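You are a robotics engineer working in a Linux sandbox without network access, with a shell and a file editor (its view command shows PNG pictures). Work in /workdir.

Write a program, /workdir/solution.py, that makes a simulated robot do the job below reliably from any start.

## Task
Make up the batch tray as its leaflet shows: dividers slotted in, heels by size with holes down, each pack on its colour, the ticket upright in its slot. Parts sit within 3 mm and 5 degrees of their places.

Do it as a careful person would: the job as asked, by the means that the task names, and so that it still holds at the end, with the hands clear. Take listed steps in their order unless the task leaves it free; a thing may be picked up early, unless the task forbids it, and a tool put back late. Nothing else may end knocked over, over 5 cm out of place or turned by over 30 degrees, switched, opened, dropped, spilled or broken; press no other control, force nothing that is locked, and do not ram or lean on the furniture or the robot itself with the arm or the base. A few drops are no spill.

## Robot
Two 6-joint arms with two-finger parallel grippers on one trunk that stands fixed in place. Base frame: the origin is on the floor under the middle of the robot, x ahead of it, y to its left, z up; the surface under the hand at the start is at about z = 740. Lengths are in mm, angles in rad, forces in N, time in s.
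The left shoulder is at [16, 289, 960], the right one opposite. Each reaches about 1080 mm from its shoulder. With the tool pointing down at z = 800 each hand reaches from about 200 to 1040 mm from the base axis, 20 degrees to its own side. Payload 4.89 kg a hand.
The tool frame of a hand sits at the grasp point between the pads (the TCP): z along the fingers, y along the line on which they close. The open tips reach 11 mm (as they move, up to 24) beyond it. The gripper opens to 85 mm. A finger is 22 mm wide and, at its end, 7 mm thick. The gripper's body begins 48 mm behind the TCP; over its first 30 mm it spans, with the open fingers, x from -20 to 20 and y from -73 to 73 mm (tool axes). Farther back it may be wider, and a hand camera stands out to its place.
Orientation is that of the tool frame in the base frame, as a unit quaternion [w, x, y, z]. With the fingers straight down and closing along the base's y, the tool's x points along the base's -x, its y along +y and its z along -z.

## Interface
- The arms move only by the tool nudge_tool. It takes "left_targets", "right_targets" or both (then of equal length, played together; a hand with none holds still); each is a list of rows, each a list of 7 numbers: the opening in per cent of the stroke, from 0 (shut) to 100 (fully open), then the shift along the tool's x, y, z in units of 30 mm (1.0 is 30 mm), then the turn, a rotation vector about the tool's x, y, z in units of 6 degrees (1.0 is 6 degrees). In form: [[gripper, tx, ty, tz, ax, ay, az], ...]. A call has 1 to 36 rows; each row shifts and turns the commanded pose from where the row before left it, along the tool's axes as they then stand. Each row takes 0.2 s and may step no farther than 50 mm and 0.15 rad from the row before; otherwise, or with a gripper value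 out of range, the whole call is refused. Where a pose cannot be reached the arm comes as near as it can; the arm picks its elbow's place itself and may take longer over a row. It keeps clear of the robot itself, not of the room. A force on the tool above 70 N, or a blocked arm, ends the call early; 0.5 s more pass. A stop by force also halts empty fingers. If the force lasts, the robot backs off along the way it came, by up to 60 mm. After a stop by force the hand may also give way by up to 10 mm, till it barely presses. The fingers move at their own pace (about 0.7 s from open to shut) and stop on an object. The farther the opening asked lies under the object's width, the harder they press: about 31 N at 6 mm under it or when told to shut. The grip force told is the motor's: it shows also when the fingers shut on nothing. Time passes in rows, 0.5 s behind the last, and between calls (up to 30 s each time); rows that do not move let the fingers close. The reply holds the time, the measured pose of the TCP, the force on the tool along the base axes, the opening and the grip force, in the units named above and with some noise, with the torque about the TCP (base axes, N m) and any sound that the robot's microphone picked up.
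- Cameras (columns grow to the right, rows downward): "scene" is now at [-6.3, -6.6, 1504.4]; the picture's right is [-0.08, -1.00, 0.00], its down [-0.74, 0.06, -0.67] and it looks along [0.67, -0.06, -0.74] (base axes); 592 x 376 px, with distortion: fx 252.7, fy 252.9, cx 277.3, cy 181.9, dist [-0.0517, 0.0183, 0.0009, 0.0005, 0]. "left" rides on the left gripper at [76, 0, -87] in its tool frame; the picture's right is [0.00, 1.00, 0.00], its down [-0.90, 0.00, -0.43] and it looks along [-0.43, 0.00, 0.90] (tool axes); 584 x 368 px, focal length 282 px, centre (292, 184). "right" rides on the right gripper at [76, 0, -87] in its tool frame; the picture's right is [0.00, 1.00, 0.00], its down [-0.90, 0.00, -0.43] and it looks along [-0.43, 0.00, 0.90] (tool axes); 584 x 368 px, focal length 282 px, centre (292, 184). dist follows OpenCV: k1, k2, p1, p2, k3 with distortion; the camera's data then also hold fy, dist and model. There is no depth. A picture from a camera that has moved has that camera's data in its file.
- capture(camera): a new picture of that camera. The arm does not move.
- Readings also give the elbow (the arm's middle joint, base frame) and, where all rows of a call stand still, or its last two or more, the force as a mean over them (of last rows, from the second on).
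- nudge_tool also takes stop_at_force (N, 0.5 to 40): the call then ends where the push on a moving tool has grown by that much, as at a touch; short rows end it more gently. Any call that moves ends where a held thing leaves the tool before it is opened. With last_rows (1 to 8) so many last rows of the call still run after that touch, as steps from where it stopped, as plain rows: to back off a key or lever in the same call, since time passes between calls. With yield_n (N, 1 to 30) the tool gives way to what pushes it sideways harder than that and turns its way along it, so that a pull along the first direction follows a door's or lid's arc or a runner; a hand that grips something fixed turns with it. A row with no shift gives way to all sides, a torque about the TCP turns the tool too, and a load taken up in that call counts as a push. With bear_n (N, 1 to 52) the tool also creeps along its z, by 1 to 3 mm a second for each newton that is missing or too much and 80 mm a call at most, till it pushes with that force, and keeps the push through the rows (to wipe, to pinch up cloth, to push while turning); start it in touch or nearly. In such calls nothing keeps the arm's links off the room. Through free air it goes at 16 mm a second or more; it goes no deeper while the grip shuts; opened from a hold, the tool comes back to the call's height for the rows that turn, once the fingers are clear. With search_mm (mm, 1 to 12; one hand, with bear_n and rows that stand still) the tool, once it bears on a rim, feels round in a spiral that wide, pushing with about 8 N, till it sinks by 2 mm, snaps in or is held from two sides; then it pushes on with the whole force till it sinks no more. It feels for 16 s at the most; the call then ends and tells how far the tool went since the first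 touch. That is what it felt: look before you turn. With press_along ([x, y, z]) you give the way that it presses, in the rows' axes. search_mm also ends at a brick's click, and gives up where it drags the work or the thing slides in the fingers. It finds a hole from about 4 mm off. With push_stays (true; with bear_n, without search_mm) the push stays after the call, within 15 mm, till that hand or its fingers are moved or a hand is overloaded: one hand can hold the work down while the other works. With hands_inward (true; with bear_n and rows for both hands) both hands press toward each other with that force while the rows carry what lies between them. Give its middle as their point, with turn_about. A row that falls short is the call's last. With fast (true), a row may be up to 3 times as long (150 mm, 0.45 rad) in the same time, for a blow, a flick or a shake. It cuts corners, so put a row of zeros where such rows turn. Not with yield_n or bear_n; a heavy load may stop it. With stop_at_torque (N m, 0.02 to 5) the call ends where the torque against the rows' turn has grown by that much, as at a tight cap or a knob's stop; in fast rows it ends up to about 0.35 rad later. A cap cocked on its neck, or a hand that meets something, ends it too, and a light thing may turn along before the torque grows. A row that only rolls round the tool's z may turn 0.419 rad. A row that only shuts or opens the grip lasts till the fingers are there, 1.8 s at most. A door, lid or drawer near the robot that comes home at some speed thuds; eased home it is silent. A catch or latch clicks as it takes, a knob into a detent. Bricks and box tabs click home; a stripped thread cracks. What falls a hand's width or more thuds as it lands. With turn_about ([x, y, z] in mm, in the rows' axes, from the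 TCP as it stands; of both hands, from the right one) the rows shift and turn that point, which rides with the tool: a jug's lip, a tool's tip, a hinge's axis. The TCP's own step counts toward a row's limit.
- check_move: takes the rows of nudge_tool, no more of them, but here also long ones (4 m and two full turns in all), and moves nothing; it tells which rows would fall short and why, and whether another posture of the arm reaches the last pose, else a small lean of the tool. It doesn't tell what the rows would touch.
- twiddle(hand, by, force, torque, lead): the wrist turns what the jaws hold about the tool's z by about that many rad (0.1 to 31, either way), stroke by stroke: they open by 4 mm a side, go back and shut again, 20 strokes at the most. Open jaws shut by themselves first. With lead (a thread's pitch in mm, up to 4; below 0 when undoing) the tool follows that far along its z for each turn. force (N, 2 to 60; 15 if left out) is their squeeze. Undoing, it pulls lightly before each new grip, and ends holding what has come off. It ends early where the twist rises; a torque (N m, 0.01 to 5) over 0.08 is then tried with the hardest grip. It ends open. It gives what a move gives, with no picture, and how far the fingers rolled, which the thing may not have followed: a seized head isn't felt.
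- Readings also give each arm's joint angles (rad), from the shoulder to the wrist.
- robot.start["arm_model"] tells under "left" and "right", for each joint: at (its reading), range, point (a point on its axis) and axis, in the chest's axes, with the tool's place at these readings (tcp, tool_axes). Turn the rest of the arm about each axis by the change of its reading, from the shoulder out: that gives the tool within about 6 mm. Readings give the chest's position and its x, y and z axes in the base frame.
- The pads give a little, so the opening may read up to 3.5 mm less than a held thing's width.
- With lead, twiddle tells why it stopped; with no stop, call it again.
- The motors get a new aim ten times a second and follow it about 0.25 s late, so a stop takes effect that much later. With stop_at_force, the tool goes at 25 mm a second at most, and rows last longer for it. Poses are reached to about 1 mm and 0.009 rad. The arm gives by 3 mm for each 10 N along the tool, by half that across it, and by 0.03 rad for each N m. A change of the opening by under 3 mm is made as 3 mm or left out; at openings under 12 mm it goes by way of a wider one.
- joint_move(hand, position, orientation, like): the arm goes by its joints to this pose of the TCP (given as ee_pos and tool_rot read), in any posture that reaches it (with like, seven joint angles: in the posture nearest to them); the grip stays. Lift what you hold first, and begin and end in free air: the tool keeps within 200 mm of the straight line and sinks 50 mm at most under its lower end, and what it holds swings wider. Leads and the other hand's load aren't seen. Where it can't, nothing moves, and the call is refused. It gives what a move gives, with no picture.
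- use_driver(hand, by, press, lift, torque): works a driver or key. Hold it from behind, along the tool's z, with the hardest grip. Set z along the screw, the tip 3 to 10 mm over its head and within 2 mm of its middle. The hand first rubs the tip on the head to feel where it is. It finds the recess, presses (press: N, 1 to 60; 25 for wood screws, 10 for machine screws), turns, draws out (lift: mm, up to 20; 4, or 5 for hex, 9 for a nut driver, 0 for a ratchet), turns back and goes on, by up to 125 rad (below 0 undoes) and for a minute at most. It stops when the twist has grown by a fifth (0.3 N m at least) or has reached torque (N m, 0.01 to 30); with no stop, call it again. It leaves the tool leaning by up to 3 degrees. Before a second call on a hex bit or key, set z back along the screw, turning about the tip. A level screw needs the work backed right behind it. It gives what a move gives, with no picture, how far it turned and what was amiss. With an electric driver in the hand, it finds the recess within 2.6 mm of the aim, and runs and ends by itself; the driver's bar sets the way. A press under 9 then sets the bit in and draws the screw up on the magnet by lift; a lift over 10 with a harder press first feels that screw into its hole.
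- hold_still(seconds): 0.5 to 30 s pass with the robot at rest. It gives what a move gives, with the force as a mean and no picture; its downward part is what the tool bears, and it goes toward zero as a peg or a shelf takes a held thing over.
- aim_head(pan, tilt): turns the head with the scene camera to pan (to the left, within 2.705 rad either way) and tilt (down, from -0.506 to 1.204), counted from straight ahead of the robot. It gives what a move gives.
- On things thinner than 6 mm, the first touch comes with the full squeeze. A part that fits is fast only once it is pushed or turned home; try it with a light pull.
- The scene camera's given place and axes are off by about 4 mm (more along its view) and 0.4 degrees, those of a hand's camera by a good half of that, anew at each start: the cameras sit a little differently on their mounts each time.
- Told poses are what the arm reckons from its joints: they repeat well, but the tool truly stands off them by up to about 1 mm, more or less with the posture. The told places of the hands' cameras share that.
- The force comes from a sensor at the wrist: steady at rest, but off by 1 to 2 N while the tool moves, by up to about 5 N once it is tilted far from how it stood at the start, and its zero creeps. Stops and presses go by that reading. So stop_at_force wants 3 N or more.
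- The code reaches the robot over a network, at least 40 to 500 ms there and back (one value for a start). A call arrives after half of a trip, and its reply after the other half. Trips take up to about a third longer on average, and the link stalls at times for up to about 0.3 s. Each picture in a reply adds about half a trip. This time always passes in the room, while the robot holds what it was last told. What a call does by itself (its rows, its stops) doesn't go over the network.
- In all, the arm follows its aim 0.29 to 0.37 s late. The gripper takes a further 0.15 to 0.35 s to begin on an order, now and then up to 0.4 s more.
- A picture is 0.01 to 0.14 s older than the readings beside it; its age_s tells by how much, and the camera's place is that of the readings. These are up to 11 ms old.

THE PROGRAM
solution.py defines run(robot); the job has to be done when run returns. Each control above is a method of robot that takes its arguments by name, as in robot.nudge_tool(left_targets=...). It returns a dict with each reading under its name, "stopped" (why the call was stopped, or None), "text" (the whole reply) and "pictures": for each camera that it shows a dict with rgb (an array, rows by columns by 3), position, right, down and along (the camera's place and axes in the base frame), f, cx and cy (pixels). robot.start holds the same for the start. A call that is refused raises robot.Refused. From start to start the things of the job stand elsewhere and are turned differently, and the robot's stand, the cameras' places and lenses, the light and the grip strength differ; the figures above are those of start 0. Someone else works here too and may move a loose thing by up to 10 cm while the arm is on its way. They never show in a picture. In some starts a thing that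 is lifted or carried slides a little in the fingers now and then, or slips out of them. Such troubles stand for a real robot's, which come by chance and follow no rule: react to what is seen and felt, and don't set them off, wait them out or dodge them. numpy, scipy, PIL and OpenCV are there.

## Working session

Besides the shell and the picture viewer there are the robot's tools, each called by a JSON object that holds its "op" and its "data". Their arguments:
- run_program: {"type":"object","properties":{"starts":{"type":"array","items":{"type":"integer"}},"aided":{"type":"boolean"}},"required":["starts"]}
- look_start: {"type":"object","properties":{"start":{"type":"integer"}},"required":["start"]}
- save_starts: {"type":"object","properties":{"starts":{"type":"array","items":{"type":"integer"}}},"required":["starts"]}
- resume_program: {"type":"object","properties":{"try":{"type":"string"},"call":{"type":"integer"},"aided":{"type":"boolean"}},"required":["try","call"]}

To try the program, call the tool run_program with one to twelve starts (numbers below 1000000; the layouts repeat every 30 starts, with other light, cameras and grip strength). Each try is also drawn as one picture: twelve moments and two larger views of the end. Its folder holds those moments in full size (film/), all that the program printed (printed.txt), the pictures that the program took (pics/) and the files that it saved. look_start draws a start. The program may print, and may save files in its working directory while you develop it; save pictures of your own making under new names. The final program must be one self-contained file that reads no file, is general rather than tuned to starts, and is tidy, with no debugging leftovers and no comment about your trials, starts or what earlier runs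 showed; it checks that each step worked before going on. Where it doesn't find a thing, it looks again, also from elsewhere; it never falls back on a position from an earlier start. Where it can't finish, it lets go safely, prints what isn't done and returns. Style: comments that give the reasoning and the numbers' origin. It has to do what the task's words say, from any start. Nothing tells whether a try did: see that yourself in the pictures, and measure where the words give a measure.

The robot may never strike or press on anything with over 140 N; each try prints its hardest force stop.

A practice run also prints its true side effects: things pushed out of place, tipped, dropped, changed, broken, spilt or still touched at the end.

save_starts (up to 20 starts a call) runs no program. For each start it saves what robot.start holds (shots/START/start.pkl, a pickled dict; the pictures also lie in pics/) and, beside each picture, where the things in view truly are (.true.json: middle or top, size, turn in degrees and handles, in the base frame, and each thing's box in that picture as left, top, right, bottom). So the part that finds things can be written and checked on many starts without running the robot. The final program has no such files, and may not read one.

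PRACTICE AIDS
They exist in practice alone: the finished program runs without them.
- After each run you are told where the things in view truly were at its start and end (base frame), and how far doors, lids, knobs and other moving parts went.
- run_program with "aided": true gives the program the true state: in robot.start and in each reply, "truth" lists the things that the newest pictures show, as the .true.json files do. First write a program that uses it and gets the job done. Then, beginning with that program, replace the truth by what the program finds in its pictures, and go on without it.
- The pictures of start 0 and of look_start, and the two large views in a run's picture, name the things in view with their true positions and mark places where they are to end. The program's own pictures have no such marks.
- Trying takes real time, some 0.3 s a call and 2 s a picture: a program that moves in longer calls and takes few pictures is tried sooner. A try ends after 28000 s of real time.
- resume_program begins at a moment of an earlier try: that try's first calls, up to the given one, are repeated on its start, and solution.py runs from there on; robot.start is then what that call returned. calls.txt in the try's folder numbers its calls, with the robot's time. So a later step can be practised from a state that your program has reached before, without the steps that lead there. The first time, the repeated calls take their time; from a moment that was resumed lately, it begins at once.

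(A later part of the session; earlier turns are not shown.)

```bash
cd /workdir; cat src/5_scene.py src/6_plan.py
```

```text
# ------------------------------------------------------------------------------------ scene

SURE = 0.68         # a thing's own model agrees by 0.8 to 1, one of the next size by 0.6 at most
YAW_STEP = {"heel": 15 * DEG, "pack": 6 * DEG, "divider": 2 * DEG}      # 4 to 7 mm at the ends


class Relief:
    """Heights over the bench, on a grid of cell mm."""

    ORIGIN, EXTENT = np.array([200.0, -800.0]), np.array([1100, 1600])

    def __init__(self, cell=1):
        self.cell, self.heights = cell, np.zeros(self.EXTENT[::-1] // cell, np.uint8)

    def draw(self, tops):
        """Add things by their upper outlines, each a millimetre wider for the error of sight and hand."""
        for top in sorted(tops, key=lambda top: top[:, 2].max()):
            polygon = [np.round((top[:, :2] - self.ORIGIN) * 16).astype(np.int32)]
            height = int(max(0, round(top[:, 2].max() - BENCH)))
            cv2.fillPoly(self.heights, polygon, height, shift=4)
            cv2.polylines(self.heights, polygon, True, height, 2, shift=4)
        return self

    def depths(self, points):
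        """How far under the surface each point lies."""
        cells = np.round((points[:, :2] - self.ORIGIN) / self.cell).astype(int)
        column, row = np.clip(cells, 0, self.EXTENT // self.cell - 1).T
        return BENCH + self.heights[row, column] - points[:, 2]

    def lift_needed(self, pose, points):
        return float(self.depths(apply(pose, points)).max())


class Surroundings(Relief):
    """The things that are no part of the job, as far as pictures from several sides can tell.

    Where a pixel shows the bench or a known thing, its whole ray is free of them. What no picture
    clears that way, and has more of the same under it, is taken for solid.
    """

    def __init__(self, views, known):
        super().__init__(cell=4)
        masks = [self.bench_pixels(view, known) for view in views]
        grid = level_grid(self.ORIGIN + (self.EXTENT - self.cell) / 2, (self.EXTENT - self.cell) / 2, self.cell, BENCH)

        def cleared(height):
            return np.any([view.sample(view.project(grid + (0, 0, height))[0], mask) for view, mask in zip(views, masks)], 0)

        # The bench's front edge is where its colour begins, going away from the robot.
        middle = np.abs(grid[:, 0, 1]) < 400
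        bench = ndimage.binary_opening(cleared(0)[middle], np.ones((3, 5)))
        self.edge = stats.siegelslopes(grid[0, bench.argmax(1), 0] - self.cell / 2, grid[middle, 0, 1])
        solid = ndimage.binary_opening(~cleared(4) & (self.inland(grid) > 20))
        for height in range(4, 255, 10):
            # It may overhang by 8 mm for each 10 mm up, as a label does that sticks out of a printer.
            solid = ndimage.binary_dilation(solid, iterations=2, mask=~cleared(height)) & ~cleared(height)
            self.heights[solid] = min(255, height + 8)

    @staticmethod
    def bench_pixels(view, known):
        """Wood, tape and board are about as warm in colour as the bench; steel, plastic and paper are not."""
        usual = np.median(view.colours(level_grid((700, 0), (200, 520), 10, BENCH).reshape(-1, 3)), 0)
        red, green, blue = np.moveaxis(np.log((cv2.GaussianBlur(view.image, (0, 0), 0.8) + 8) / (usual + 8)), 2, 0)
        mask = ((red - blue > -0.2) & (red - green < 0.2)).astype(np.uint8)
        for points in known:
            view.paint(mask, points, 1, margin=4)
        # The drawings on the leaflets have the same colours, but they are islands.
        _, labels, boxes, _ = cv2.connectedComponentsWithStats(cv2.erode(mask & view.free, np.ones((3, 3))))
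        return ((labels > 0) & (boxes[labels, 4] > 5000)).astype(np.uint8)

    def inland(self, points):
        """How far behind the bench's front edge points lie."""
        slope, start = self.edge
        return points[..., 0] - start - slope * points[..., 1]

    def doubt(self, pose, points):
        """The share of the points that may be in a strange thing."""
        points = apply(pose, points)
        return float(np.mean(self.depths(points) > np.maximum(0, BENCH + 1 - points[:, 2])))


class Part:
    def __init__(self, kind):
        self.kind = kind
        self.pose = None        # while it is in a hand or has to be looked for
        self.near = None        # a point near which to look for it
        self.home = None        # where it last stood in its holder or lay on the bench
        self.shunned = []       # tool poses at which the hand met something on the way to it
        self.slides = 0         # how often it has been slid since it was last lifted
        self.ruled_out = []     # points round which it was looked for in vain

    def lose(self, near):
        self.pose, self.near = None, near


class Scene:
    """What is known of the things on the bench."""

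    def __init__(self, tray):
        self.tray, self.rack, self.stand, self.surroundings = tray, None, None, None
        kinds = 2 * list(DIVIDERS.values()) + 2 * HEELS + PACKS + [TICKET]
        self.parts = [Part(kind) for kind in kinds]

    def over_tray(self, pose):
        x, y = (inverse(self.tray) @ pose)[:2, 3]
        return abs(x) < INSIDE[0] + WALL and -INSIDE[1] - WALL < y < TICKET_SLOT[1] + 4

    def known(self, without=None):
        return [part for part in self.parts if part.pose is not None and part is not without]

    def contents(self):
        return [part for part in self.known() if self.over_tray(part.pose)]

    def tray_model(self):
        return tray_model([(part.kind, inverse(self.tray) @ part.pose) for part in self.contents()])

    def move_tray(self, tray):
        for part in self.contents():
            part.pose = tray @ inverse(self.tray) @ part.pose
        self.tray = tray

    def settle(self, part, pose):
        """Note where a part is. If it stands as it did at first, its holder is there too."""
        part.pose, part.ruled_out = pose, []
        if is_level(pose) and abs(pose[2, 3] - BENCH - part.kind.rest) < 1 and not self.over_tray(pose):
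            part.home = pose
            if part.kind is TICKET:
                self.stand = raised(pose, -TICKET_IN_STAND)

    def tops(self, without=None):
        """The upper outlines of all known things but one."""
        x, y = INSIDE
        tray = [(rectangle(x, y), FLOOR), (rectangle(38.5, 7) + TICKET_SLOT, RIM)]
        for way in (1, -1):
            tray += [(rectangle(WALL / 2, y + WALL) + (way * (x + WALL / 2), 0), RIM),
                     (rectangle(x, WALL / 2) + (0, way * (y + WALL / 2)), RIM)]
            # The ribs that hold the dividers' ends.
            tray += [(rectangle(6.4, 2.7) + (slot, way * (y - 2.7)), RIM) for slot in SHORT_SLOTS]
            tray += [(rectangle(2.7, 6.4) + (way * (x - 2.7), slot), RIM) for slot in LONG_SLOTS]
        rack = [(rectangle(12, 55) + (95, 0), 15), (rectangle(12, 55) - (95, 0), 15), (rectangle(83, 8), 5)]
        stand = [(rectangle(30, 20), 8), (rectangle(22, 7), 22)]
        tops = [apply(pose, at_height(*shape)) for pose, shapes in ((self.tray, tray), (self.rack, rack), (self.stand, stand))
                if pose is not None for shape in shapes]
        for part in self.known(without):
            heights = np.linspace(part.kind.height, 0, 1 if is_level(part.pose) else 8)
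            tops += [apply(part.pose, at_height(part.kind.outline, z)) for z in heights]
        return tops

    def relief(self, without=None):
        return Relief().draw(self.tops(without))

    def resting_places(self, part):
        """Level spots with room all round, on the bench or on the tray's floor, where a part can wait."""
        if part.kind is TICKET:
            return []
        relief, outline = self.relief(without=part), grown(part.kind.outline, 5.0)
        ring = along(np.r_[outline, outline[:1]], 3.0)[0]
        room = at_height(np.r_[ring, ring / 2], 0)
        columns = HEEL_COLUMNS + (0, 45, PACK_COLUMN, 119) + tuple(way * x for x in range(220, 420, 45) for way in (1, -1))
        places = []
        for x, y, yaw in itertools.product(columns, (-78, 0, 78, 195), np.arange(0, 360, 45) * DEG):
            pose = self.tray @ flat(x, y, 0, yaw)
            points = apply(pose, room)
            ground = relief.depths(points)
            if (np.ptp(ground) < 0.5 and ground.max() < FLOOR + 0.5 and self.surroundings.inland(points).min() > 10
                    and not self.surroundings.doubt(pose, room)):
                places.append(raised(pose, ground.max()))
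        return places

    # ---- finding parts in pictures

    def best_sighting(self, part, views, poses, **options):
        """The best fit from those starting poses that is no other known part and no drawing on a leaflet."""
        kind, best = part.kind, (0.0, None)
        taken = [(other.pose @ other.kind.middle)[:2, 3] for other in self.known(without=part)]
        taken += [point[:2] for point in part.ruled_out]
        for pose in poses:
            score, pose = fit(views, kind.model(pose), pose, least=0.5, **options)
            if (score > best[0] and all(np.linalg.norm((pose @ kind.middle)[:2, 3] - point) > 10 for point in taken)
                    and not (self.surroundings and self.surroundings.doubt(pose, kind.body) > 0.6)):
                best = (score, pose)
        return best

    def find_upright(self, part, sweep):
        """Look for a part that stands on the bench or in its holder as at first, or on the tray's floor."""
        kind, views = part.kind, sweep.views
        if kind is TICKET:
            spots = [spot for spot in yellow_spots(views, [kind.rest + 32]) if sweep.covers(spot)]
            # Its face toward the robot is taken for its front.
            poses = [flat(x, y, BENCH + kind.rest, yaw * DEG) for x, y, _ in spots for yaw in range(-165, 0, 30)]
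            return self.best_sighting(part, views, poses, reaches=(12, 8, 5, 3, 2, 1))
        yaws, poses = np.arange(0, 2 * np.pi, YAW_STEP[kind.family]), []
        for z in {kind.rest, FLOOR}:
            poses += [pose for _, pose in sweep.likeliest(kind.upright, frame((0, 0, BENCH + z)), yaws, count=14)
                      if z == (FLOOR if self.over_tray(pose) else kind.rest)]
        return self.best_sighting(part, views, poses)

    def find_tumbled(self, part, sweep):
        """Look for a part that has fallen, and may lie aslant on other things."""
        kind, relief, found = part.kind, self.relief(without=part), []
        if kind is TICKET:
            found = yellow_cards(sweep.views, [spot for spot in yellow_spots(sweep.views, range(2, 60, 7)) if sweep.covers(spot)])
        else:
            if kind.family == "divider":        # too long to slope much along its length
                turns = [pitched(pitch * DEG) @ frame(turn=(roll * DEG, 0, 0))
                         for pitch in (0, -3, 3, -6, 6, -10, 10) for roll in (0, 90, -90, 50, -50, 130, -130)]
            else:
                turns = [frame()] + [frame(turn=tilt * DEG * np.array([np.cos(way), np.sin(way), 0]))
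                                     for tilt in (15, 30, 48) for way in np.arange(0, 360, 45) * DEG]
            yaws = np.arange(0, 2 * np.pi, YAW_STEP[kind.family])
            for turn, height in itertools.product(turns, range(1, int(RIM) + 1, 9)):
                stance = turn @ inverse(kind.middle)
                stance = raised(stance, BENCH + height - apply(stance, kind.body)[:, 2].min())
                found += sweep.likeliest(kind.model(turn), stance, yaws, count=2, most_points=45)
        # It can neither be sunk in other things nor float over them.
        poses = []
        for _, pose in sorted(found, key=lambda result: -result[0]):
            depths = relief.depths(apply(pose, kind.body))
            if np.mean(depths > 7) < 0.3 and depths.max() > -9:
                poses.append(pose)
        return self.best_sighting(part, sweep.views, poses[:50], spread=TUMBLED, reaches=(6, 4, 3, 2, 1, 1))

# --------------------------------------------------------------------------------- planning

HOVER = 75.0        # from this far over its grasp a part lies in the middle of the hand's picture
RELEASE = 2.0       # the fingers open this much beyond a part's width to let it go
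MOST_FALL = 9.0     # where the fingers do not fit beside a heel or pack, it may be let go this far up
MOST_SLANT = 55 * DEG       # beyond this the gripper's body comes down to the bench
RELAY_POINT = (580.0, 0.0, 930.0)       # between the arms, 160 mm over the tray
RELAY_GAP = 55.0    # along a divider that both hands hold; their linkages are 40 mm wide


@functools.cache
def hand_points(opening):
    """Points all over the fingers, the gripper and its camera."""
    return np.concatenate([np.linspace(a, b, 12) for body in finger_bodies(opening) + HAND_BODIES
                           for a, b in itertools.combinations(body, 2)])


def tool_at(tips, yaw, width, lean=0.0, roll=0.0):
    """The tool's pose with the middle between its finger tips at that point."""
    return flat(*tips, yaw) @ frame(turn=(roll, 0, 0)) @ pitched(lean) @ DOWN @ frame((0, 0, -tip_reach(width)))


def hovering(tool):
    """Straight back along the fingers, which costs no reach when they lean outward."""
    return tool @ frame((0, 0, -HOVER))


# take and hold are the tool's pose in the part's frame before and after the fingers shut; gap is the
# least room between the open fingers and the part.
Grasp = collections.namedtuple("Grasp", "price take hold width gap")
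Plan = collections.namedtuple("Plan", "price hand grasp goal")
Relay = collections.namedtuple("Relay", "price hand grasp goal onward")


def by_price(options):
    return sorted(options, key=lambda option: option[0])


def pack_section(kind, x):
    """Middle, direction and width of a pack's arc at x."""
    ring = along(np.r_[kind.outline, kind.outline[:1]], 0.25)[0]
    yaw = -np.arcsin(x / 125.0)     # the radius of its middle line
    on_line = ring[np.abs(apply(inverse(flat(x, 0, 0, yaw)), at_height(ring, 0))[:, 0]) < 0.3]
    near, far = on_line[on_line[:, 1].argmin()], on_line[on_line[:, 1].argmax()]
    return *(near + far) / 2, yaw, np.linalg.norm(far - near)


def grip_spots(kind):
    """Where a part can be gripped: x, y, the direction of the pads, width, top, depth and price."""
    if kind.family == "heel":
        length, width, height = HEEL_SIZE[kind.name]
        x = HEEL_WIDEST * length - 2        # the straight flanks lie in front of the widest place
        # A heel is widest at its top, so 7 mm of it are enough, and the fingers stay out of its cell.
        return [(x, 0, 0, width, height + HEEL_SLOPE * x, 7, 0),
                (0, 0, np.pi / 2, length, height - HEEL_SLOPE * length / 2, 5, 8)]
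    if kind.family == "pack":
        return [(*pack_section(kind, x), PACK_HEIGHT, 9, abs(x) / 2) for x in (0, -28, 28)]
    if kind.family == "divider":
        # Clear of the notches, and of the long dividers that a short one crosses.
        xs = (-12, 22, -46, 56) if kind.name == "long" else (0, -16, 16, -64, 64)
        return [(x, 0, 0, DIVIDER_THICKNESS, DIVIDER_HEIGHT, 15, abs(x - xs[0]) / 4) for x in xs]
    return [(x, 0, 0, TICKET_SIZE[1], TICKET_SIZE[2], 16, abs(x) / 5) for x in (0, -18, 18)]


@functools.cache
def grasps(kind):
    """The ways to take a part, the plainest first.

    A lean about the line on which the fingers close gains reach and leaves the pads upright. A roll
    across it is for what cannot be reached otherwise: one finger then stands higher than the other.
    """
    found = []
    rolls = [0] if kind.family == "divider" else range(-20, 21, 4)
    spots = [spot + (3.0,) for spot in grip_spots(kind)]
    if kind.family in ("heel", "pack"):     # for tight places: less deep, and with less room beside the part
        spots += [(*spot[:5], 4, spot[6] + 16, 1.5) for spot in grip_spots(kind)]
    for spot, flip, lean, roll in itertools.product(spots, (0, np.pi), range(-42, 43, 7), rolls):
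        x, y, yaw, width, top, depth, price, gap = spot
        price += abs(lean) / 3 + abs(roll) * 2
        lean, roll = lean * DEG, roll * DEG
        step = width / 2 * np.sin(abs(roll))
        z = max(top - depth - step, 1 + 11 * np.sin(abs(lean)) + step + 7 * np.sin(abs(roll)))
        if kind is TICKET:
            # The pads tip the ticket to their own slant, over the edge of its stand's 30 mm foot.
            hold = tool_at((x, y, z), yaw + flip, width, lean)
            edge = frame((0, -15 * np.sign(roll), -kind.rest))
            take = edge @ frame(turn=(roll, 0, 0)) @ inverse(edge) @ hold
            found.append(Grasp(price, take, hold, width, 8 + (top + kind.rest) * np.sin(abs(roll))))
        elif z + step < top - 3.5:
            hold = tool_at((x, y, z), yaw + flip, width, lean, roll)
            found.append(Grasp(price, hold, hold, width, gap + step))
    return by_price(found)


def edge_grasps(kind, side):
    """The ways to take a divider by its two long edges when its side +y or -y is up."""
    lying, found = kind.middle @ frame(turn=(-side * np.pi / 2, 0, 0)), []
    xs = np.linspace(-0.7, 0.7, 15) * kind.half_length
    for x, flip, lean, beyond in itertools.product(xs, (0, np.pi), (0, -12, 12, -24, 24), (3, -0.3, -1.3)):
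        z = -DIVIDER_THICKNESS / 2 - beyond + 11 * np.sin(abs(lean) * DEG)
        hold = lying @ tool_at((x, 0, z), flip, DIVIDER_HEIGHT, lean * DEG)
        found.append(Grasp(abs(x) / 15 + abs(lean) / 2 + 2 * (3 - beyond), hold, hold, DIVIDER_HEIGHT, 2.5))
    return by_price(found)


def presses(kind, pose):
    """The ways to set the finger tips on a part's top to slide it: far apart if it lies level, or else together."""
    if kind.family == "heel":
        _, width, height = HEEL_SIZE[kind.name]
        top, yaw, opening = frame((0, 0, height), (0, -np.arctan(HEEL_SLOPE), 0)), 0, width - 20
    else:
        top, yaw, opening = frame((0, 3, PACK_HEIGHT)), np.pi / 2, 66
    if not is_level(pose):
        top, opening = inverse(pose) @ flat(*(pose @ top)[:3, 3], yaw_of(pose)), 0
    found = []
    for flip, lean in itertools.product((0, np.pi), range(-42, 43, 7)):
        # A leaning finger touches with one edge of its tip.
        edge = frame((11 * np.sign(lean), 0, 0))
        hold = top @ tool_at((0, 0, 0), yaw + flip, opening, lean * DEG) @ edge
        found.append(Grasp(abs(lean) / 3, hold, hold, opening, 0))
    return by_price(found)


class Planner:
    """Chooses hand and grasp for one part among the things as they now stand. Prices are about in mm of error risked."""

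    def __init__(self, scene, part):
        self.scene, self.part, self.kind = scene, part, part.kind
        self.relief = scene.relief(without=part)

    def fits(self, tool, opening):
        return self.relief.lift_needed(tool, hand_points(round(opening))) <= 0.5

    def opening(self, grasp, tool):
        """The widest opening, up to 6 mm a side more than needed, from which the fingers shut on the part alone."""
        widths = [grasp.width + 1] + [min(STROKE, grasp.width + 2 * (grasp.gap + spare)) for spare in (0, 2, 4, 6)]
        free = list(itertools.takewhile(lambda width: self.fits(tool, width), widths))[1:]
        return min(free[::-1], key=lambda width: self.doubt(tool, width), default=None)

    def doubt(self, tool, opening):
        return self.scene.surroundings.doubt(tool, hand_points(round(opening))[::2])

    def fall(self, grasp, tool):
        return max(0.0, self.relief.lift_needed(tool, hand_points(round(grasp.width + RELEASE))))

    def risk(self, tool, opening):
        """The price of perhaps meeting a strange thing, or whatever stopped the hand before."""
        misses = [offset(tool, shunned) / np.repeat([15, 15 * DEG], 3) for shunned in self.part.shunned]
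        return 200 * np.sqrt(self.doubt(tool, opening)) + sum(30 * np.exp(-miss @ miss) for miss in misses)

    @staticmethod
    def strain(hand, *tools, spare=0.0):
        """Short reaches and a wrist far from its stops leave room for corrections."""
        price = 0.0
        for tool in tools:
            if tool[2, 2] > -np.cos(MOST_SLANT) or not (posture := Posture(hand, tool)).possible(spare):
                return np.inf
            price = max(price, posture.stretch / 300 + abs(posture.roll) / 2)
        return price

    def price_to_take(self, hand, grasp, pose):
        tool = pose @ grasp.take
        price = grasp.price + self.strain(hand, tool, hovering(tool))
        opening = self.opening(grasp, tool) if price < np.inf else None
        return price + self.risk(tool, opening) if opening else np.inf

    def price_to_put(self, hand, grasp, goal):
        tool = goal @ grasp.hold
        # In the tray the goal is still to be corrected by sight and touch, and is reached from over the rim.
        price = (self.strain(hand, tool, raised(tool, RIM + clearance(self.kind)), spare=4)
                 if self.scene.over_tray(goal) else self.strain(hand, tool, hovering(tool)))
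        if price < np.inf:
            fall = self.fall(grasp, tool)
            most = MOST_FALL if self.kind.family in ("heel", "pack") else 0.5
            price += fall + self.risk(tool, grasp.width) if fall <= most else np.inf
        return price

    def onward(self, hand, grasp, goals, paid=0.0, limit=np.inf):
        """The cheapest of goals, a list of (price, pose), for a hand that holds the part; None if none is under limit."""
        best = None
        for price, goal in by_price(goals):
            if paid + price >= limit:
                break
            price += paid + self.price_to_put(hand, grasp, goal)
            if price < limit:
                best, limit = Plan(price, hand, grasp, goal), price
        return best

    def move(self, goals):
        """The cheapest way for one hand to take the part to one of goals, or None."""
        best, limit = None, np.inf
        for grasp, hand in itertools.product(grasps(self.kind), HANDS):
            if grasp.price < limit:
                best = self.onward(hand, grasp, goals, self.price_to_take(hand, grasp, self.part.pose), limit) or best
                limit = best.price if best else limit
        return best

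    def stopovers(self, goals):
        """The resting places from which one hand can go on to one of goals, with the price of that."""
        ways = (self.onward(hand, grasp, goals) for grasp, hand in itertools.product(grasps(self.kind), HANDS))
        ways = list(itertools.islice(filter(None, ways), 16))
        places = [(min((way.price + self.price_to_take(way.hand, way.grasp, place) for way in ways), default=np.inf), place)
                  for place in self.scene.resting_places(self.part)]
        return [place for place in places if place[0] < np.inf]

    def relay(self, goals):
        """For a divider on its side: one hand takes it by its edges, and the other from that one by its faces.

        A quarter turn would lay one hand on the bench. So each hand turns by an eighth, to its own side.
        """
        side, best, limit = np.sign(self.part.pose[2, 1]), None, np.inf
        for hand, yaw in itertools.product(HANDS, (0, -25, 25)):
            way_round = 0 if side == SIDE[hand] else 180
            station = (flat(*RELAY_POINT, (way_round + yaw) * DEG) @ frame(turn=(side * np.pi / 4, 0, 0))
                       @ inverse(self.kind.middle))
            seconds = [self.onward(OTHER[hand], grasp, goals, grasp.price + self.strain(
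                OTHER[hand], station @ grasp.hold, hovering(station @ grasp.hold))) for grasp in grasps(self.kind)]
            seconds = by_price(filter(None, seconds))
            for grasp in edge_grasps(self.kind, side):
                second = next((plan for plan in seconds
                               if abs(plan.grasp.hold[0, 3] - grasp.hold[0, 3]) >= RELAY_GAP), None)
                if second and grasp.price + second.price < limit:
                    price = (second.price + abs(yaw) / 10 + self.strain(hand, station @ grasp.hold)
                             + self.price_to_take(hand, grasp, self.part.pose))
                    if price < limit:
                        best, limit = Relay(price, hand, grasp, station, second), price
        return best

    def slide(self, goal):
        """The cheapest way to slide the part to goal under the finger tips, or None."""
        plans = []
        for press, hand in itertools.product(presses(self.kind, self.part.pose), HANDS):
            start, end = self.part.pose @ press.hold, goal @ press.hold
            price = press.price + self.strain(hand, start, hovering(start), end, spare=4)
            if price < np.inf and self.fits(start, press.width) and self.fits(end, press.width):
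                plans.append(Plan(price + self.risk(start, press.width), hand, press, goal))
        return min(plans, key=lambda plan: plan.price, default=None)

    def make_room(self):
        """For a part that the fingers cannot get round: the shortest slide to where they can, or None."""
        kind, pose = self.kind, self.part.pose
        x, y, _ = (pose @ kind.middle)[:3, 3]
        lying = flat(x, y, BENCH + FLOOR * self.scene.over_tray(pose), yaw_of(pose))

        def sunk(shift, turn):
            """How much of it would be in other things, if it lay level there."""
            return np.mean(self.relief.depths(apply(frame(shift) @ lying @ flat(0, 0, 0, turn), kind.body)) > 1)

        shifts = [(x, y, 0) for x, y in itertools.product(range(-60, 61, 4), repeat=2)]
        turns = np.array((0, 22, -22, 45, -45) if is_level(pose) else (0,)) * DEG
        moves = by_price((np.hypot(*shift[:2]) + abs(turn) / DEG / 2, np.array(shift), turn)
                         for shift, turn in itertools.product(shifts, turns))
        plain, fallback = [grasp for grasp in grasps(kind) if grasp.price < 17 and grasp.hold[2, 2] < -0.98], None
        for _, shift, turn in moves:
            if sunk(shift, turn) or max(sunk(t * shift, t * turn) for t in (0.25, 0.5, 0.75)) > sunk(0 * shift, 0) + 0.03:
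                continue
            end = frame(shift) @ lying @ flat(0, 0, 0, turn)
            goal = end @ inverse(lying) @ pose
            if self.scene.surroundings.inland(end[:3, 3]) > 30 and any(
                    self.price_to_take(hand, grasp, end) < 30 for grasp in plain for hand in HANDS):
                if plan := self.slide(goal):
                    return plan
            elif not is_level(pose):        # at least it comes to lie level
                fallback = fallback or self.slide(goal)
        return fallback


def clearance(kind):
    """How far over other things a part is carried: it may sink by 6 mm and swing by 5 degrees in the fingers."""
    return 8 + 0.1 * kind.half_length
```

```bash
cd /workdir; cat src/7_job.py; cat dev/log.py; cat t11.py
```

```text
# -------------------------------------------------------------------------------------- job

WORK_AREA = ((750.0, 0.0), (400.0, 660.0))      # middle and half size of the bench within reach
TRAVEL = BENCH + 140.0      # an empty hand at this height is over everything on the bench
PARKED = {hand: flat(450, 520 * SIDE[hand], 1100) @ DOWN for hand in HANDS}
NEAR_ENOUGH = (2.0, 3.3 * DEG)      # two thirds of what is allowed; the rest is for the error of sight
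MOST_TRIES = 10


class Job:
    def __init__(self, robot):
        self.arms, self.scene = Arms(robot), None
        self.tray_lost = False

    # ---- getting about

    @staticmethod
    def overhead(hand, pose):
        """The pose lifted to the height for travel, and drawn in toward the arm if that is too far."""
        pose = raised(pose, max(0.0, TRAVEL - pose[2, 3]))
        inward = np.r_[np.multiply(ARM_BASE, (1, SIDE[hand], 1))[:2] - pose[:2, 3], 0]
        while Posture(hand, pose).stretch > UPPER_ARM + FOREARM - 6:
            pose = frame(0.005 * inward) @ pose
        return pose

    def travel(self, hand, goal):
        """Take an empty hand to goal, over the top of everything."""
        way = [self.overhead(hand, self.arms.aim[hand]), self.overhead(hand, goal), goal]
        if self.arms.move(hand, *way) or np.linalg.norm(self.arms.pose(hand)[:3, 3] - goal[:3, 3]) > 10:
            raise Trouble(f"the {hand} hand did not get where it should")

    def park(self, hand):
        if np.linalg.norm(self.arms.aim[hand][:3, 3] - PARKED[hand][:3, 3]) > 10:
            self.travel(hand, PARKED[hand])

    def feel(self, hand, goal, force=4.0):
        """Go to goal with a stop at touch, the last 8 mm at 5 mm a second. Returns the way left."""
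        left = goal[:3, 3] - self.arms.aim[hand][:3, 3]
        near = frame(-8 * left / max(np.linalg.norm(left), 8)) @ goal
        way = path(hand, self.arms.aim[hand], near, 4.0, 0.03) + path(hand, near, goal, 1.0, 0.01)
        self.arms.play({hand: way}, stop_at_force=force)
        return float(np.linalg.norm(goal[:3, 3] - self.arms.pose(hand)[:3, 3]))

    def withdraw(self, hand):
        """Draw the fingers back along themselves, and open them wide once they are out of the cells."""
        tool = self.arms.aim[hand]
        self.arms.move(hand, tool @ frame((0, 0, -24)), step=8.0)
        self.arms.opening[hand] = STROKE
        self.arms.move(hand, tool @ frame((0, 0, -34)), hovering(tool))

    # ---- looking

    def overview(self, shift=0.0):
        """Six pictures from 430 mm up that take in the bench; shift moves them for a second opinion."""
        views = []
        for x, y, yaw, pitch in ((740, 250, 0, 27), (840, 480, -90, 10), (570, 370, 0, 12)):
            goals = {hand: camera_at((x - abs(shift) / 2, (y + shift) * SIDE[hand], 1170), yaw * SIDE[hand] * DEG, pitch * DEG)
                     for hand in HANDS}
            if min(self.arms.aim[hand][2, 3] for hand in HANDS) < 1000:      # under the leaflets' tops
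                for hand in HANDS:
                    self.park(hand)
            self.arms.move_both(goals)
            views += [self.arms.view(hand) for hand in HANDS]
        return views

    def look_round(self, point, reach, turn=0):
        """Pictures of a point from three sides, by the hand that gets there best."""
        poses = {}
        for hand in HANDS:
            poses[hand] = []
            for side in (-1, 0, 1):
                options = [(abs(swing - 75) / 10 + (slant - 22) / 4, camera_on(point, reach, (side * swing + turn) * DEG, slant * DEG))
                           for swing in (75, 50, 25) for slant in (22, 32, 42)]
                poses[hand] += by_price(option for option in options if Posture(hand, option[1]).possible())[:1]
        hand = min(HANDS, key=lambda hand: sum(price - 100 for price, _ in poses[hand]) - SIDE[hand] * point[1] / 1000)
        if not poses[hand]:
            raise Trouble("a place to look at is out of reach")
        self.park(OTHER[hand])
        self.arms.opening[hand] = STROKE
        views = []
        for _, pose in poses[hand]:
            self.travel(hand, pose)
            views.append(self.arms.view(hand))
        return views

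    @staticmethod
    def sweep_for_tray(views, model, centre, half):
        sweep = Sweep(views, centre, half, np.hypot(*INSIDE), cell=4.0)
        found = sweep.likeliest(model, frame((0, 0, BENCH)), np.arange(0, 360, 4) * DEG, count=4, most_points=400)
        return best_fit(views, model, [pose for _, pose in found], reaches=(10, 8, 5, 3, 2, 1), least=0.1)

    def set_up(self):
        """Find the tray, correct both cameras' mounts on its prints and find the parts."""
        model = tray_model()
        for shift in (0, -70, 70):
            views, close = self.overview(shift), []
            _, tray = self.sweep_for_tray(views, model, *WORK_AREA)
            for hand in ("right", "left"):
                self.park(OTHER[hand])
                # Turned and slanted differently, so that a mount's shifts and turns can be told apart.
                for yaw, slant in ((-80, 20), (0, 25), (80, 5)):
                    pose = camera_on(tray[:3, 3], 275, yaw * DEG * SIDE[hand], slant * DEG)
                    if Posture(hand, pose).possible():
                        self.travel(hand, pose)
                        close.append(self.arms.view(hand))
            tray, mounts = calibrate(views + close, model, tray)
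            scores = [agreement([view], model, tray) for view in close]
            log('tray', show(tray), mounts, np.array(scores)); _pickle.dump((tray, mounts), open('cal.pickle', 'wb'))  #DEV
            if len(scores) >= 4 and min(scores) > 0.35:
                self.scene, self.arms.mount = Scene(tray), mounts
                return self.take_stock(views, close)
        raise Trouble("the tray was not found")

    def take_stock(self, views, close):
        scene, rack = self.scene, Model()
        for name, y in RACK:
            rack.join(DIVIDERS[name].upright, flat(0, y, 0))
        found = Sweep(views + close, *WORK_AREA, 210, cell=3.0).likeliest(
            rack, frame((0, 0, BENCH + DIVIDERS["long"].rest)), np.arange(0, 360, 2) * DEG, count=5, most_points=250)
        score, pose = best_fit(views + close, rack, [pose for _, pose in found], reaches=(8, 5, 3, 2, 1))
        log('rack', score, show(pose))  #DEV
        if score > 0.5:
            scene.rack = raised(pose, BENCH - pose[2, 3])
            for name, y in RACK[::-1]:
                part = next(part for part in scene.parts if part.kind is DIVIDERS[name] and part.pose is None)
                scene.settle(part, pose @ flat(0, y, 0))
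        sweep = Sweep(views + close, *WORK_AREA, max(kind.half_length for kind in PACKS) + 8)
        for part in scene.parts:
            if part.kind.family != "divider":
                score, pose = scene.find_upright(part, sweep)
                log(' ', part.kind, round(score, 2), show(pose)[[0, 1, 5]] if score else None)  #DEV
                # From so far up, a drawing on a leaflet can pass for a part, so doubtful ones get a closer look.
                if score > SURE + 0.1:
                    scene.settle(part, pose)
                elif score:
                    part.lose(pose[:3, 3])
        for part in scene.parts:
            if part.pose is None:
                self.find(part)
        tray = apply(scene.tray, corners((-168, 168), (-125, 140), (0, RIM)))
        rack = [] if scene.rack is None else [apply(scene.rack, corners((-107, 107), (-55, 55), (0, 15)))]
        scene.surroundings = Surroundings(views, [tray] + rack + [apply(part.pose, part.kind.body) for part in scene.parts])

    def follow_tray(self, views):
        """Correct the tray's place on pictures that show some of it. Returns False if it is not where it was."""
        scene = self.scene
        score, tray = fit(views, scene.tray_model(), scene.tray, spread=(3, 3, 0, 0, 0, 0.003 * len(views) ** 2), least=0.02)
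        log('  tray', round(score, 2), showd(scene.tray, tray)[[0, 1, 5]])  #DEV
        self.tray_lost = score < 0.45
        if not self.tray_lost:
            scene.move_tray(tray)
        return not self.tray_lost

    def find_tray(self):
        scene = self.scene
        for turn in (0, 20, -20):
            views = self.look_round(scene.tray[:3, 3], 360, turn)
            score, tray = self.sweep_for_tray(views, scene.tray_model(), scene.tray[:2, 3], 130)
            if score > 0.45:
                scene.move_tray(tray)
                self.tray_lost = False
                return
        raise Trouble("the tray is no longer to be seen")

    def sight(self, part, views, centre, half):
        sweep = Sweep(views, centre, half, part.kind.half_length + 45, cell=2.0 if np.max(half) < 200 else 3.0)
        upright = self.scene.find_upright(part, sweep)
        log('  upright', part.kind, round(upright[0], 2), show(upright[1]) if upright[0] else None)  #DEV
        if upright[0] > SURE + 0.15:
            return upright
        tumbled = self.scene.find_tumbled(part, sweep)
        log('  tumbled', round(tumbled[0], 2), show(tumbled[1]) if tumbled[0] else None)  #DEV
        # With three more ways to move, a tumbled model always fits a little better, also to a part that lies level.
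        if upright[0] > tumbled[0] - 0.05 or upright[0] > 0.55 and np.abs(
                apply(upright[1], part.kind.body) - apply(tumbled[1], part.kind.body)).max() < 5:
            return max(upright[0], tumbled[0]), upright[1]
        return tumbled

    def find(self, part):
        """Look for a part round where it was last, and then all over the bench."""
        kind, near = part.kind, part.near
        for shift in (0, -70, 70, None):
            if near is not None:
                point = np.r_[near[:2], BENCH + 20]
                # Far enough off to take in the part after a move or a fall of 130 mm.
                score, pose = self.sight(part, self.look_round(point, 260 + 0.7 * kind.half_length, (shift or 0) / 5), point[:2], 130)
                if score > SURE:
                    log('  found', true_error(self.arms, kind, pose))  #DEV
                    return self.scene.settle(part, pose)
                part.ruled_out.append(point)
            if shift is not None:
                score, pose = self.sight(part, self.overview(shift), *WORK_AREA)
                near = (pose @ kind.middle)[:3, 3] if score else None
        raise Trouble(f"the {kind} was not found")

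    def check(self, part, hand, expected):
        """Measure a part on a picture from right over it. Trouble if it is not about there."""
        kind, view = part.kind, self.arms.view(hand)
        # A plate is seen edge on, and only the rack gives its notches a plain background to tell its place along.
        spread = ((1, 1, 1, 0.02, 0.005, 0.005) if not is_level(expected) else LYING if not kind.faces else
                  (0 if kind is TICKET or self.scene.over_tray(expected) else 2, 30, 0, 0, 0, 0.02))
        score, pose = fit([view], kind.model(expected), expected, spread=spread, least=0.15)
        log('  look', round(score, 2), showd(expected, pose)[[0, 1, 5]], true_error(self.arms, kind, pose))  #DEV
        if score < 0.55:
            part.lose((expected @ kind.middle)[:3, 3])
            raise Trouble(f"the {kind} is not where it should be")
        part.pose = pose
        if self.scene.over_tray(pose):
            before = self.scene.tray
            self.follow_tray([view])
            if kind.faces and is_level(pose):       # its place along is not seen, but it goes with the tray
                pose = pose @ frame(((inverse(pose) @ self.scene.tray @ inverse(before) @ pose)[0, 3], 0, 0))
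        self.scene.settle(part, pose)

    # ---- taking a part

    def hover_over(self, part, plan):
        """Bring the hand over a part and look once more. Returns the tool's pose for the grasp."""
        self.park(OTHER[plan.hand])
        self.arms.opening[plan.hand] = STROKE
        self.travel(plan.hand, hovering(part.pose @ plan.grasp.take))
        self.check(part, plan.hand, part.pose)
        return part.pose @ plan.grasp.take

    def approach(self, hand, tool, opening):
        """Set the fingers, which takes three rows, and go down to 40 mm before tool."""
        self.arms.opening[hand] = opening
        self.arms.move(hand, *3 * [hovering(tool)], tool @ frame((0, 0, -40)))

    def take(self, part, plan):
        """Grip a part and lift it."""
        arms, hand, grasp, kind = self.arms, plan.hand, plan.grasp, part.kind
        tool = self.hover_over(part, plan)
        pose, opening = part.pose, Planner(self.scene, part).opening(grasp, tool)
        if opening is None:
            raise Trouble(f"there is no room for the fingers at the {kind}")
        self.approach(hand, tool, opening)
        part.lose((pose @ kind.middle)[:3, 3])
        left = self.feel(hand, tool)
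        if left > 3 or not arms.shut_on(hand, grasp.width):
            log('  failed', left, arms.width(hand), arms.reading[hand + '_ft_force'])  #DEV
            part.shunned.append(tool)
            arms.grip(hand, opening)
            self.withdraw(hand)
            raise Trouble(f"the fingers did not get hold of the {kind}")
        log('  grip', arms.width(hand), 'of', round(grasp.width, 1), 'opening', round(opening), arms.reading[hand + '_ft_force'])  #DEV
        part.slides = 0
        # Straight up, but the ticket has to leave its stand along its own upright.
        way_out = (arms.aim[hand] @ inverse(grasp.hold))[:3, 2] if kind is TICKET else np.array([0, 0, 1])
        arms.move(hand, frame(20 * way_out) @ arms.aim[hand], step=6.0)

    def carry(self, part, hand, grasp, end):
        """Carry a part to the tool pose end, no higher than what is in the way asks for."""
        start, relief, surroundings = self.arms.aim[hand], self.scene.relief(), self.scene.surroundings
        body = apply(inverse(grasp.hold), part.kind.body)
        whole = np.r_[body, hand_points(round(grasp.width))[::5]]
        level = raised(start, max(0.0, end[2, 3] - start[2, 3]))
        way = [level] + path(hand, level, end, 10.0, 0.035)
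        # Whatever the pictures leave in doubt at either end has been dared already.
        dared = max(surroundings.doubt(pose, whole) for pose in (start, end))
        lifts = [max(clearance(part.kind) + relief.lift_needed(pose, whole),
                     next((lift for lift in range(0, 90, 15) if surroundings.doubt(raised(pose, lift), whole) <= dared), 90))
                 for pose in way]
        way = [raised(pose, lift) for pose, lift in zip(way, ndimage.maximum_filter1d(lifts, 7))]
        log('  carry lifts', np.round(ndimage.maximum_filter1d(lifts, 7)[::3]).astype(int))  #DEV
        if self.arms.move(hand, *way[:-1:3], way[-1], step=33.0, turn=0.11):
            raise Trouble(f"the {part.kind} met something on its way")

    def hand_over(self, part, relay):
        arms, first, second = self.arms, relay.hand, relay.onward
        self.carry(part, first, relay.grasp, relay.goal @ relay.grasp.hold)
        tool = arms.pose(first) @ inverse(relay.grasp.hold) @ second.grasp.hold
        arms.opening[second.hand] = 30.0
        self.travel(second.hand, tool @ frame((0, 0, -100)))
        arms.move(second.hand, tool @ frame((0, 0, -30)))
        met = self.feel(second.hand, tool) > 3
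        log('  relay', met, showd(tool, arms.pose(second.hand)))  #DEV
        if met or not arms.shut_on(second.hand, second.grasp.width):
            arms.grip(second.hand, 30.0)
            self.withdraw(second.hand)
            raise Trouble(f"the {part.kind} could not be handed over")
        arms.let_go(first, 12.0)
        self.withdraw(first)
        self.park(first)

    # ---- putting it down

    def slot_in(self, hand, kind, hold, seat):
        """Bring a plate part way into its slot. Returns its seat as corrected by touch, or None if it does not go in.

        It has about a millimetre of play along itself. So one end goes in first, short of its wall, and
        is pushed up to it; the other end then swings down about the place where it touches.
        """
        arms, half, depth = self.arms, kind.half_length, BENCH + RIM - seat[2, 3]
        # A divider's end must stay between its ribs. Its other end stays over the rim even if it has swung in the fingers.
        short, inside, rise = (6.0, 9.0, 14.0) if kind is TICKET else (2.2, 16.0, 30.0)
        slope = rise / (2 * half)

        def tilted(way, back, inside, slope):
            end = frame((way * (half - back), 0, depth), (0, way * slope, 0))
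            return seat @ end @ frame((-way * half, 0, -inside)) @ hold

        way = min((1, -1), key=lambda way: Posture(hand, tilted(way, short, -12, slope)).stretch)
        arms.move(hand, tilted(way, short, -12, slope), step=6.0, turn=0.03)
        left = self.feel(hand, tilted(way, short, inside, slope))
        log('  end in', round(left, 1), arms.reading[hand + '_ft_force'])  #DEV
        if left > 4:
            return None
        arms.move(hand, tilted(way, -short, inside, slope), step=0.6, stop_at_force=3)
        wall = way * offset(tilted(way, 0, inside, slope) @ inverse(hold), arms.aim[hand] @ inverse(hold))[0]
        log('  at wall', bool(arms.reading['stopped']), round(wall, 1), arms.reading[hand + '_ft_force'])  #DEV
        seat = seat @ frame((way * (wall - (2.0 if kind is TICKET else 0.7)), 0, 0))
        arms.move(hand, tilted(way, 0, inside, 0), step=1.5, turn=0.015, stop_at_force=8)
        log('  level', bool(arms.reading['stopped']), arms.reading[hand + '_ft_force'], arms.reading[hand + '_ft_torque'])  #DEV
        return seat

    def lower(self, part, plan):
        """Carry a held part to its goal and down. Returns its pose, or None if it does not get there."""
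        arms, scene, hand, grasp, kind = self.arms, self.scene, plan.hand, plan.grasp, part.kind
        goal = plan.goal
        self.carry(part, hand, grasp, raised(goal, BENCH + RIM + clearance(kind) - goal[2, 3]) @ grasp.hold)
        if scene.over_tray(goal):
            place, view = inverse(scene.tray) @ goal, arms.view(hand)
            view.hide(apply(arms.pose(hand) @ inverse(grasp.hold), kind.body), margin=8)
            log('  held', true_error(arms, kind, arms.pose(hand) @ inverse(grasp.hold)))  #DEV
            if not self.follow_tray([view]):
                return None
            goal = scene.tray @ place
        tool = goal @ grasp.hold
        if kind.faces and any(near_enough(scene.tray @ place, goal) for place in PLACES[kind]):
            seat = self.slot_in(hand, kind, grasp.hold, goal)
            tool = None if seat is None else seat @ grasp.hold
        else:
            arms.move(hand, raised(tool, arms.aim[hand][2, 3] - tool[2, 3]), step=10.0)
        if tool is None:
            arrived = False
        elif kind.family in ("heel", "pack"):
            fall = Planner(scene, part).fall(grasp, tool)
            left = self.feel(hand, raised(tool, fall))
            log('  down: fall', round(fall, 1), 'left', round(left, 1))  #DEV
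            arrived = left + fall < 13      # it may have sunk in the fingers, but on a divider it would stop 22 mm up
        else:
            left = self.feel(hand, raised(tool, -4), force=6)
            log('  seated', round(left, 1), arms.reading[hand + '_ft_force'])  #DEV
            arrived = left < 6.5 or not scene.over_tray(goal)
        if arrived:
            return goal
        arms.move(hand, raised(arms.aim[hand], RIM), step=6.0)
        return None

    def deliver(self, part, plan):
        """Put a held part down. One that does not go in has slid in the fingers: it is put aside to be gripped anew."""
        pose = first = self.lower(part, plan)
        if pose is None:
            aside = [(0, part.home)] if part.home is not None else []
            aside += [(20 + distance(place, plan.goal) / 50, place) for place in self.scene.resting_places(part)
                      if not (self.tray_lost and self.scene.over_tray(place))]
            plan = Planner(self.scene, part).onward(plan.hand, plan.grasp, aside)
            pose = self.lower(part, plan) if plan else None
            if pose is None:
                raise Trouble(f"the {part.kind} could not be put down")
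            print(f"The {part.kind} did not go in and is put aside.")
        self.arms.let_go(plan.hand, RELEASE if part.kind.family in ("heel", "pack") else 14.0)
        self.withdraw(plan.hand)
        if first is None:
            part.lose((pose @ part.kind.middle)[:3, 3])
        else:
            self.check(part, plan.hand, pose)

    def slide(self, part, plan):
        """Slide a part to its goal under both finger tips, whose rubber holds it better than wood does."""
        arms, hand = self.arms, plan.hand
        place = inverse(self.scene.tray) @ plan.goal
        tool = self.hover_over(part, plan)
        goal, part.slides = self.scene.tray @ place, part.slides + 1
        self.approach(hand, tool, plan.grasp.width)
        arms.move(hand, raised(tool, 14))
        left = self.feel(hand, raised(tool, -4), force=3.0)
        start = arms.aim[hand]
        end = goal @ inverse(part.pose) @ start
        arms.move(hand, start, start, end, end, step=2.0, turn=0.03, bear_n=4)
        log('  slide: left', round(left, 1), showd(end, arms.pose(hand)), arms.reading[hand + '_ft_force'])  #DEV
        arms.move(hand, raised(arms.aim[hand], 10), step=4.0)
        self.withdraw(hand)
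        self.check(part, hand, goal)

    # ---- the steps

    def advance(self, part, places):
        """Do whatever brings a part nearer to one of its places."""
        kind, planner = part.kind, Planner(self.scene, part)
        goals = [(0, self.scene.tray @ place) for place in places]
        goal = goals[0][1]
        log(f'{kind} t={self.arms.reading["clock"]} at', show(part.pose), 'off', showd(goal, part.pose))  #DEV
        in_its_cell = distance(part.pose, goal) < 25 and abs(wrap(yaw_of(part.pose) - yaw_of(goal))) < 50 * DEG
        slide = planner.slide(goal) if not kind.faces and is_level(part.pose) and in_its_cell else None
        # A slide is the gentler correction; where three have not done it, the part is lifted out again.
        if slide and part.slides < 3:
            return self.slide(part, slide)
        plan = planner.move(goals)
        if not plan or plan.price > 30:
            stopovers = [(price + 10, place) for price, place in planner.stopovers(goals)]
            options = [plan, planner.move(stopovers)]
            if kind.family == "divider" and kind.model(part.pose) is not kind.upright:
                options.append(planner.relay(goals + [(20, part.home)] + stopovers))
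            plan = min(filter(None, options), key=lambda plan: plan.price, default=None)
        if not plan:
            slide = slide or (None if kind.faces else planner.make_room())
            if slide:
                log('  make room', showd(part.pose, slide.goal))  #DEV
                return self.slide(part, slide)
            part.lose((part.pose @ kind.middle)[:3, 3])
            raise Trouble(f"there is no way to take the {kind}")
        log(f'  plan {type(plan).__name__} {plan.hand} price {plan.price:.1f} grasp {plan.grasp.price:.1f} to', show(inverse(self.scene.tray) @ plan.goal)[[0, 1, 2, 5]])  #DEV
        self.take(part, plan)
        if isinstance(plan, Relay):
            self.hand_over(part, plan)
            plan = plan.onward
        self.deliver(part, plan)

    def free_hands(self, part):
        """After trouble: set down whatever is still held, and note where to look for it."""
        for hand in HANDS:
            if self.arms.load[hand]:
                with contextlib.suppress(Dropped):
                    self.feel(hand, raised(self.arms.aim[hand], BENCH - self.arms.aim[hand][2, 3]))
                part.lose(self.arms.pose(hand)[:3, 3])
                self.arms.let_go(hand, 8.0)
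                self.withdraw(hand)

    def in_place(self, part, places):
        return part.pose is not None and any(near_enough(self.scene.tray @ place, part.pose) for place in places)

    def bring(self, part, places):
        """Work at a part until it is seen in one of places, which are given in the tray's frame."""
        for attempt in range(MOST_TRIES + 1):
            if self.tray_lost:
                self.find_tray()
            if part.pose is None:
                self.find(part)
            if self.in_place(part, places):
                log('  DONE', part.kind, showd(self.scene.tray @ places[0], part.pose)[[0, 1, 5]])  #DEV
                return
            if attempt < MOST_TRIES:
                try:
                    self.advance(part, places)
                except Trouble as trouble:
                    print(f"Trying again, as {trouble}.")
                    log('TROUBLE', trouble)  #DEV
                    if isinstance(trouble, Dropped):
                        part.lose(trouble.point)
                    self.free_hands(part)
        raise Trouble(f"the {part.kind} would not go into its place")

    def steps(self):
        """The leaflet's order: each part with its places. A plate that is the same at both ends has two."""
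        steps = []
        for kind, places in PLACES.items():
            parts = [part for part in self.scene.parts if part.kind is kind]
            if kind.family == "heel":       # either heel of a pair may go into either cell
                def price(part, place):
                    plan = Planner(self.scene, part).move([(0, self.scene.tray @ place)])
                    return plan.price if plan else 100
                parts = min(parts, parts[::-1], key=lambda parts: sum(map(price, parts, places)))
            share = len(places) // len(parts)
            steps += [(part, places[share * index:share * (index + 1)]) for index, part in enumerate(parts)]
        return steps


def near_enough(place, pose):
    miss = offset(place, pose)
    return np.linalg.norm(miss[:3]) < NEAR_ENOUGH[0] and np.linalg.norm(miss[3:]) < NEAR_ENOUGH[1]


def run(robot):
    job = Job(robot)
    try:
        job.set_up()
        for part, places in job.steps():
            job.bring(part, places)
    except Trouble as trouble:
        print(trouble)
        log('FAILED', trouble)  #DEV
    for hand in HANDS:
        job.park(hand)
    log('END', job.arms.reading['clock'])  #DEV

# ---- development wrapper (not part of the solution)
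import pickle as _pickle
np.set_printoptions(suppress=True, precision=2, linewidth=200)
def show(F): return np.r_[F[:3,3],np.degrees(Rotation.from_matrix(F[:3,:3]).as_rotvec())]
def showd(a,b): return offset(a,b)/[1,1,1,DEG,DEG,DEG]
_LOG=open('log.txt','w')
def log(*a): print(*a,file=_LOG,flush=True)
class _Spy:
    def __init__(s,r): s.r=r; s.start=r.start; s.Refused=r.Refused; s.n=0; s.last=r.start; s.truth=r.start.get('truth')
    def __getattr__(s,name):
        def call(**k):
            out=getattr(s.r,name)(**k); s.n+=1; s.truth=out.get('truth',s.truth)
            if name=='capture':
                h=k['camera']; log(f'  #{s.n} picture {h}')
                _pickle.dump(dict(pic={a:b for a,b in out['pictures'][h].items() if a!='rgb'},hand=h,truth=out.get('truth'),read={a:b for a,b in s.last.items() if a!='pictures'}),open(f'p{s.n:03d}.pkl','wb'))
            elif 'clock' in out:
                s.last=out
                if out['stopped'] or 'heard' in out['text'] or 'sound' in out['text']: log(f'  #{s.n} t={out["clock"]} stopped:',out['stopped'],[l for l in out['text'].split('\n') if 'heard' in l or 'sound' in l])
            return out
        return call
def true_error(arms,kind,pose):
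    T=arms.robot.truth
    if not T: return ''
    c=pose@frame((0,0,kind.height/2))
    L=[t for t in T if all(w in t['name'] for w in str(kind).split()) and 'stand' not in t['name']]
    if not L: return 'TRUE unseen'
    t=min(L,key=lambda t:np.linalg.norm(c[:3,3]-t['centre']))
    d=c[:3,:3].T@(t['centre']-c[:3,3])
    return 'TRUE-est %s yaw %.1f tilt %s'%(np.round(d,1),wrap(t['yaw']*DEG-yaw_of(c))/DEG,t['tilt'])
_run=run
def run(robot): _run(_Spy(robot))
exec(open('dev/lib.py').read())
rows=[]
for r in sys.argv[1:]:
    r=glob.glob('runs/'+r)[0]
    tray,mounts=pickle.load(open(r+'/cal.pickle','rb')); V=list(loadrun(r,mounts).values())
    off=12 if open(r+'/log.txt').read().count('\ntray [')>1 else 0
    views=V[off:off+6]
    TT={(t['name'],tuple(t['centre'])):t for v in views if v.truth for t in v.truth}.values()
    known=[apply(tray,corners((-168,168),(-125,140),(0,RIM)))]+[apply(truth_pose(t),k.body) for k in PACKS+HEELS for t in TT if k.name in t['name'] and k.family in t['name']]
    t0=time.time(); S=Surroundings(views,known); print(S.edge,time.time()-t0)
    rows.append(cv2.resize(cv2.applyColorMap(S.heights.T[::-1,::-1].copy(),cv2.COLORMAP_JET),None,fx=1.6,fy=1.6,interpolation=0))
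cv2.imwrite('v/a.png',np.hstack(rows))
```

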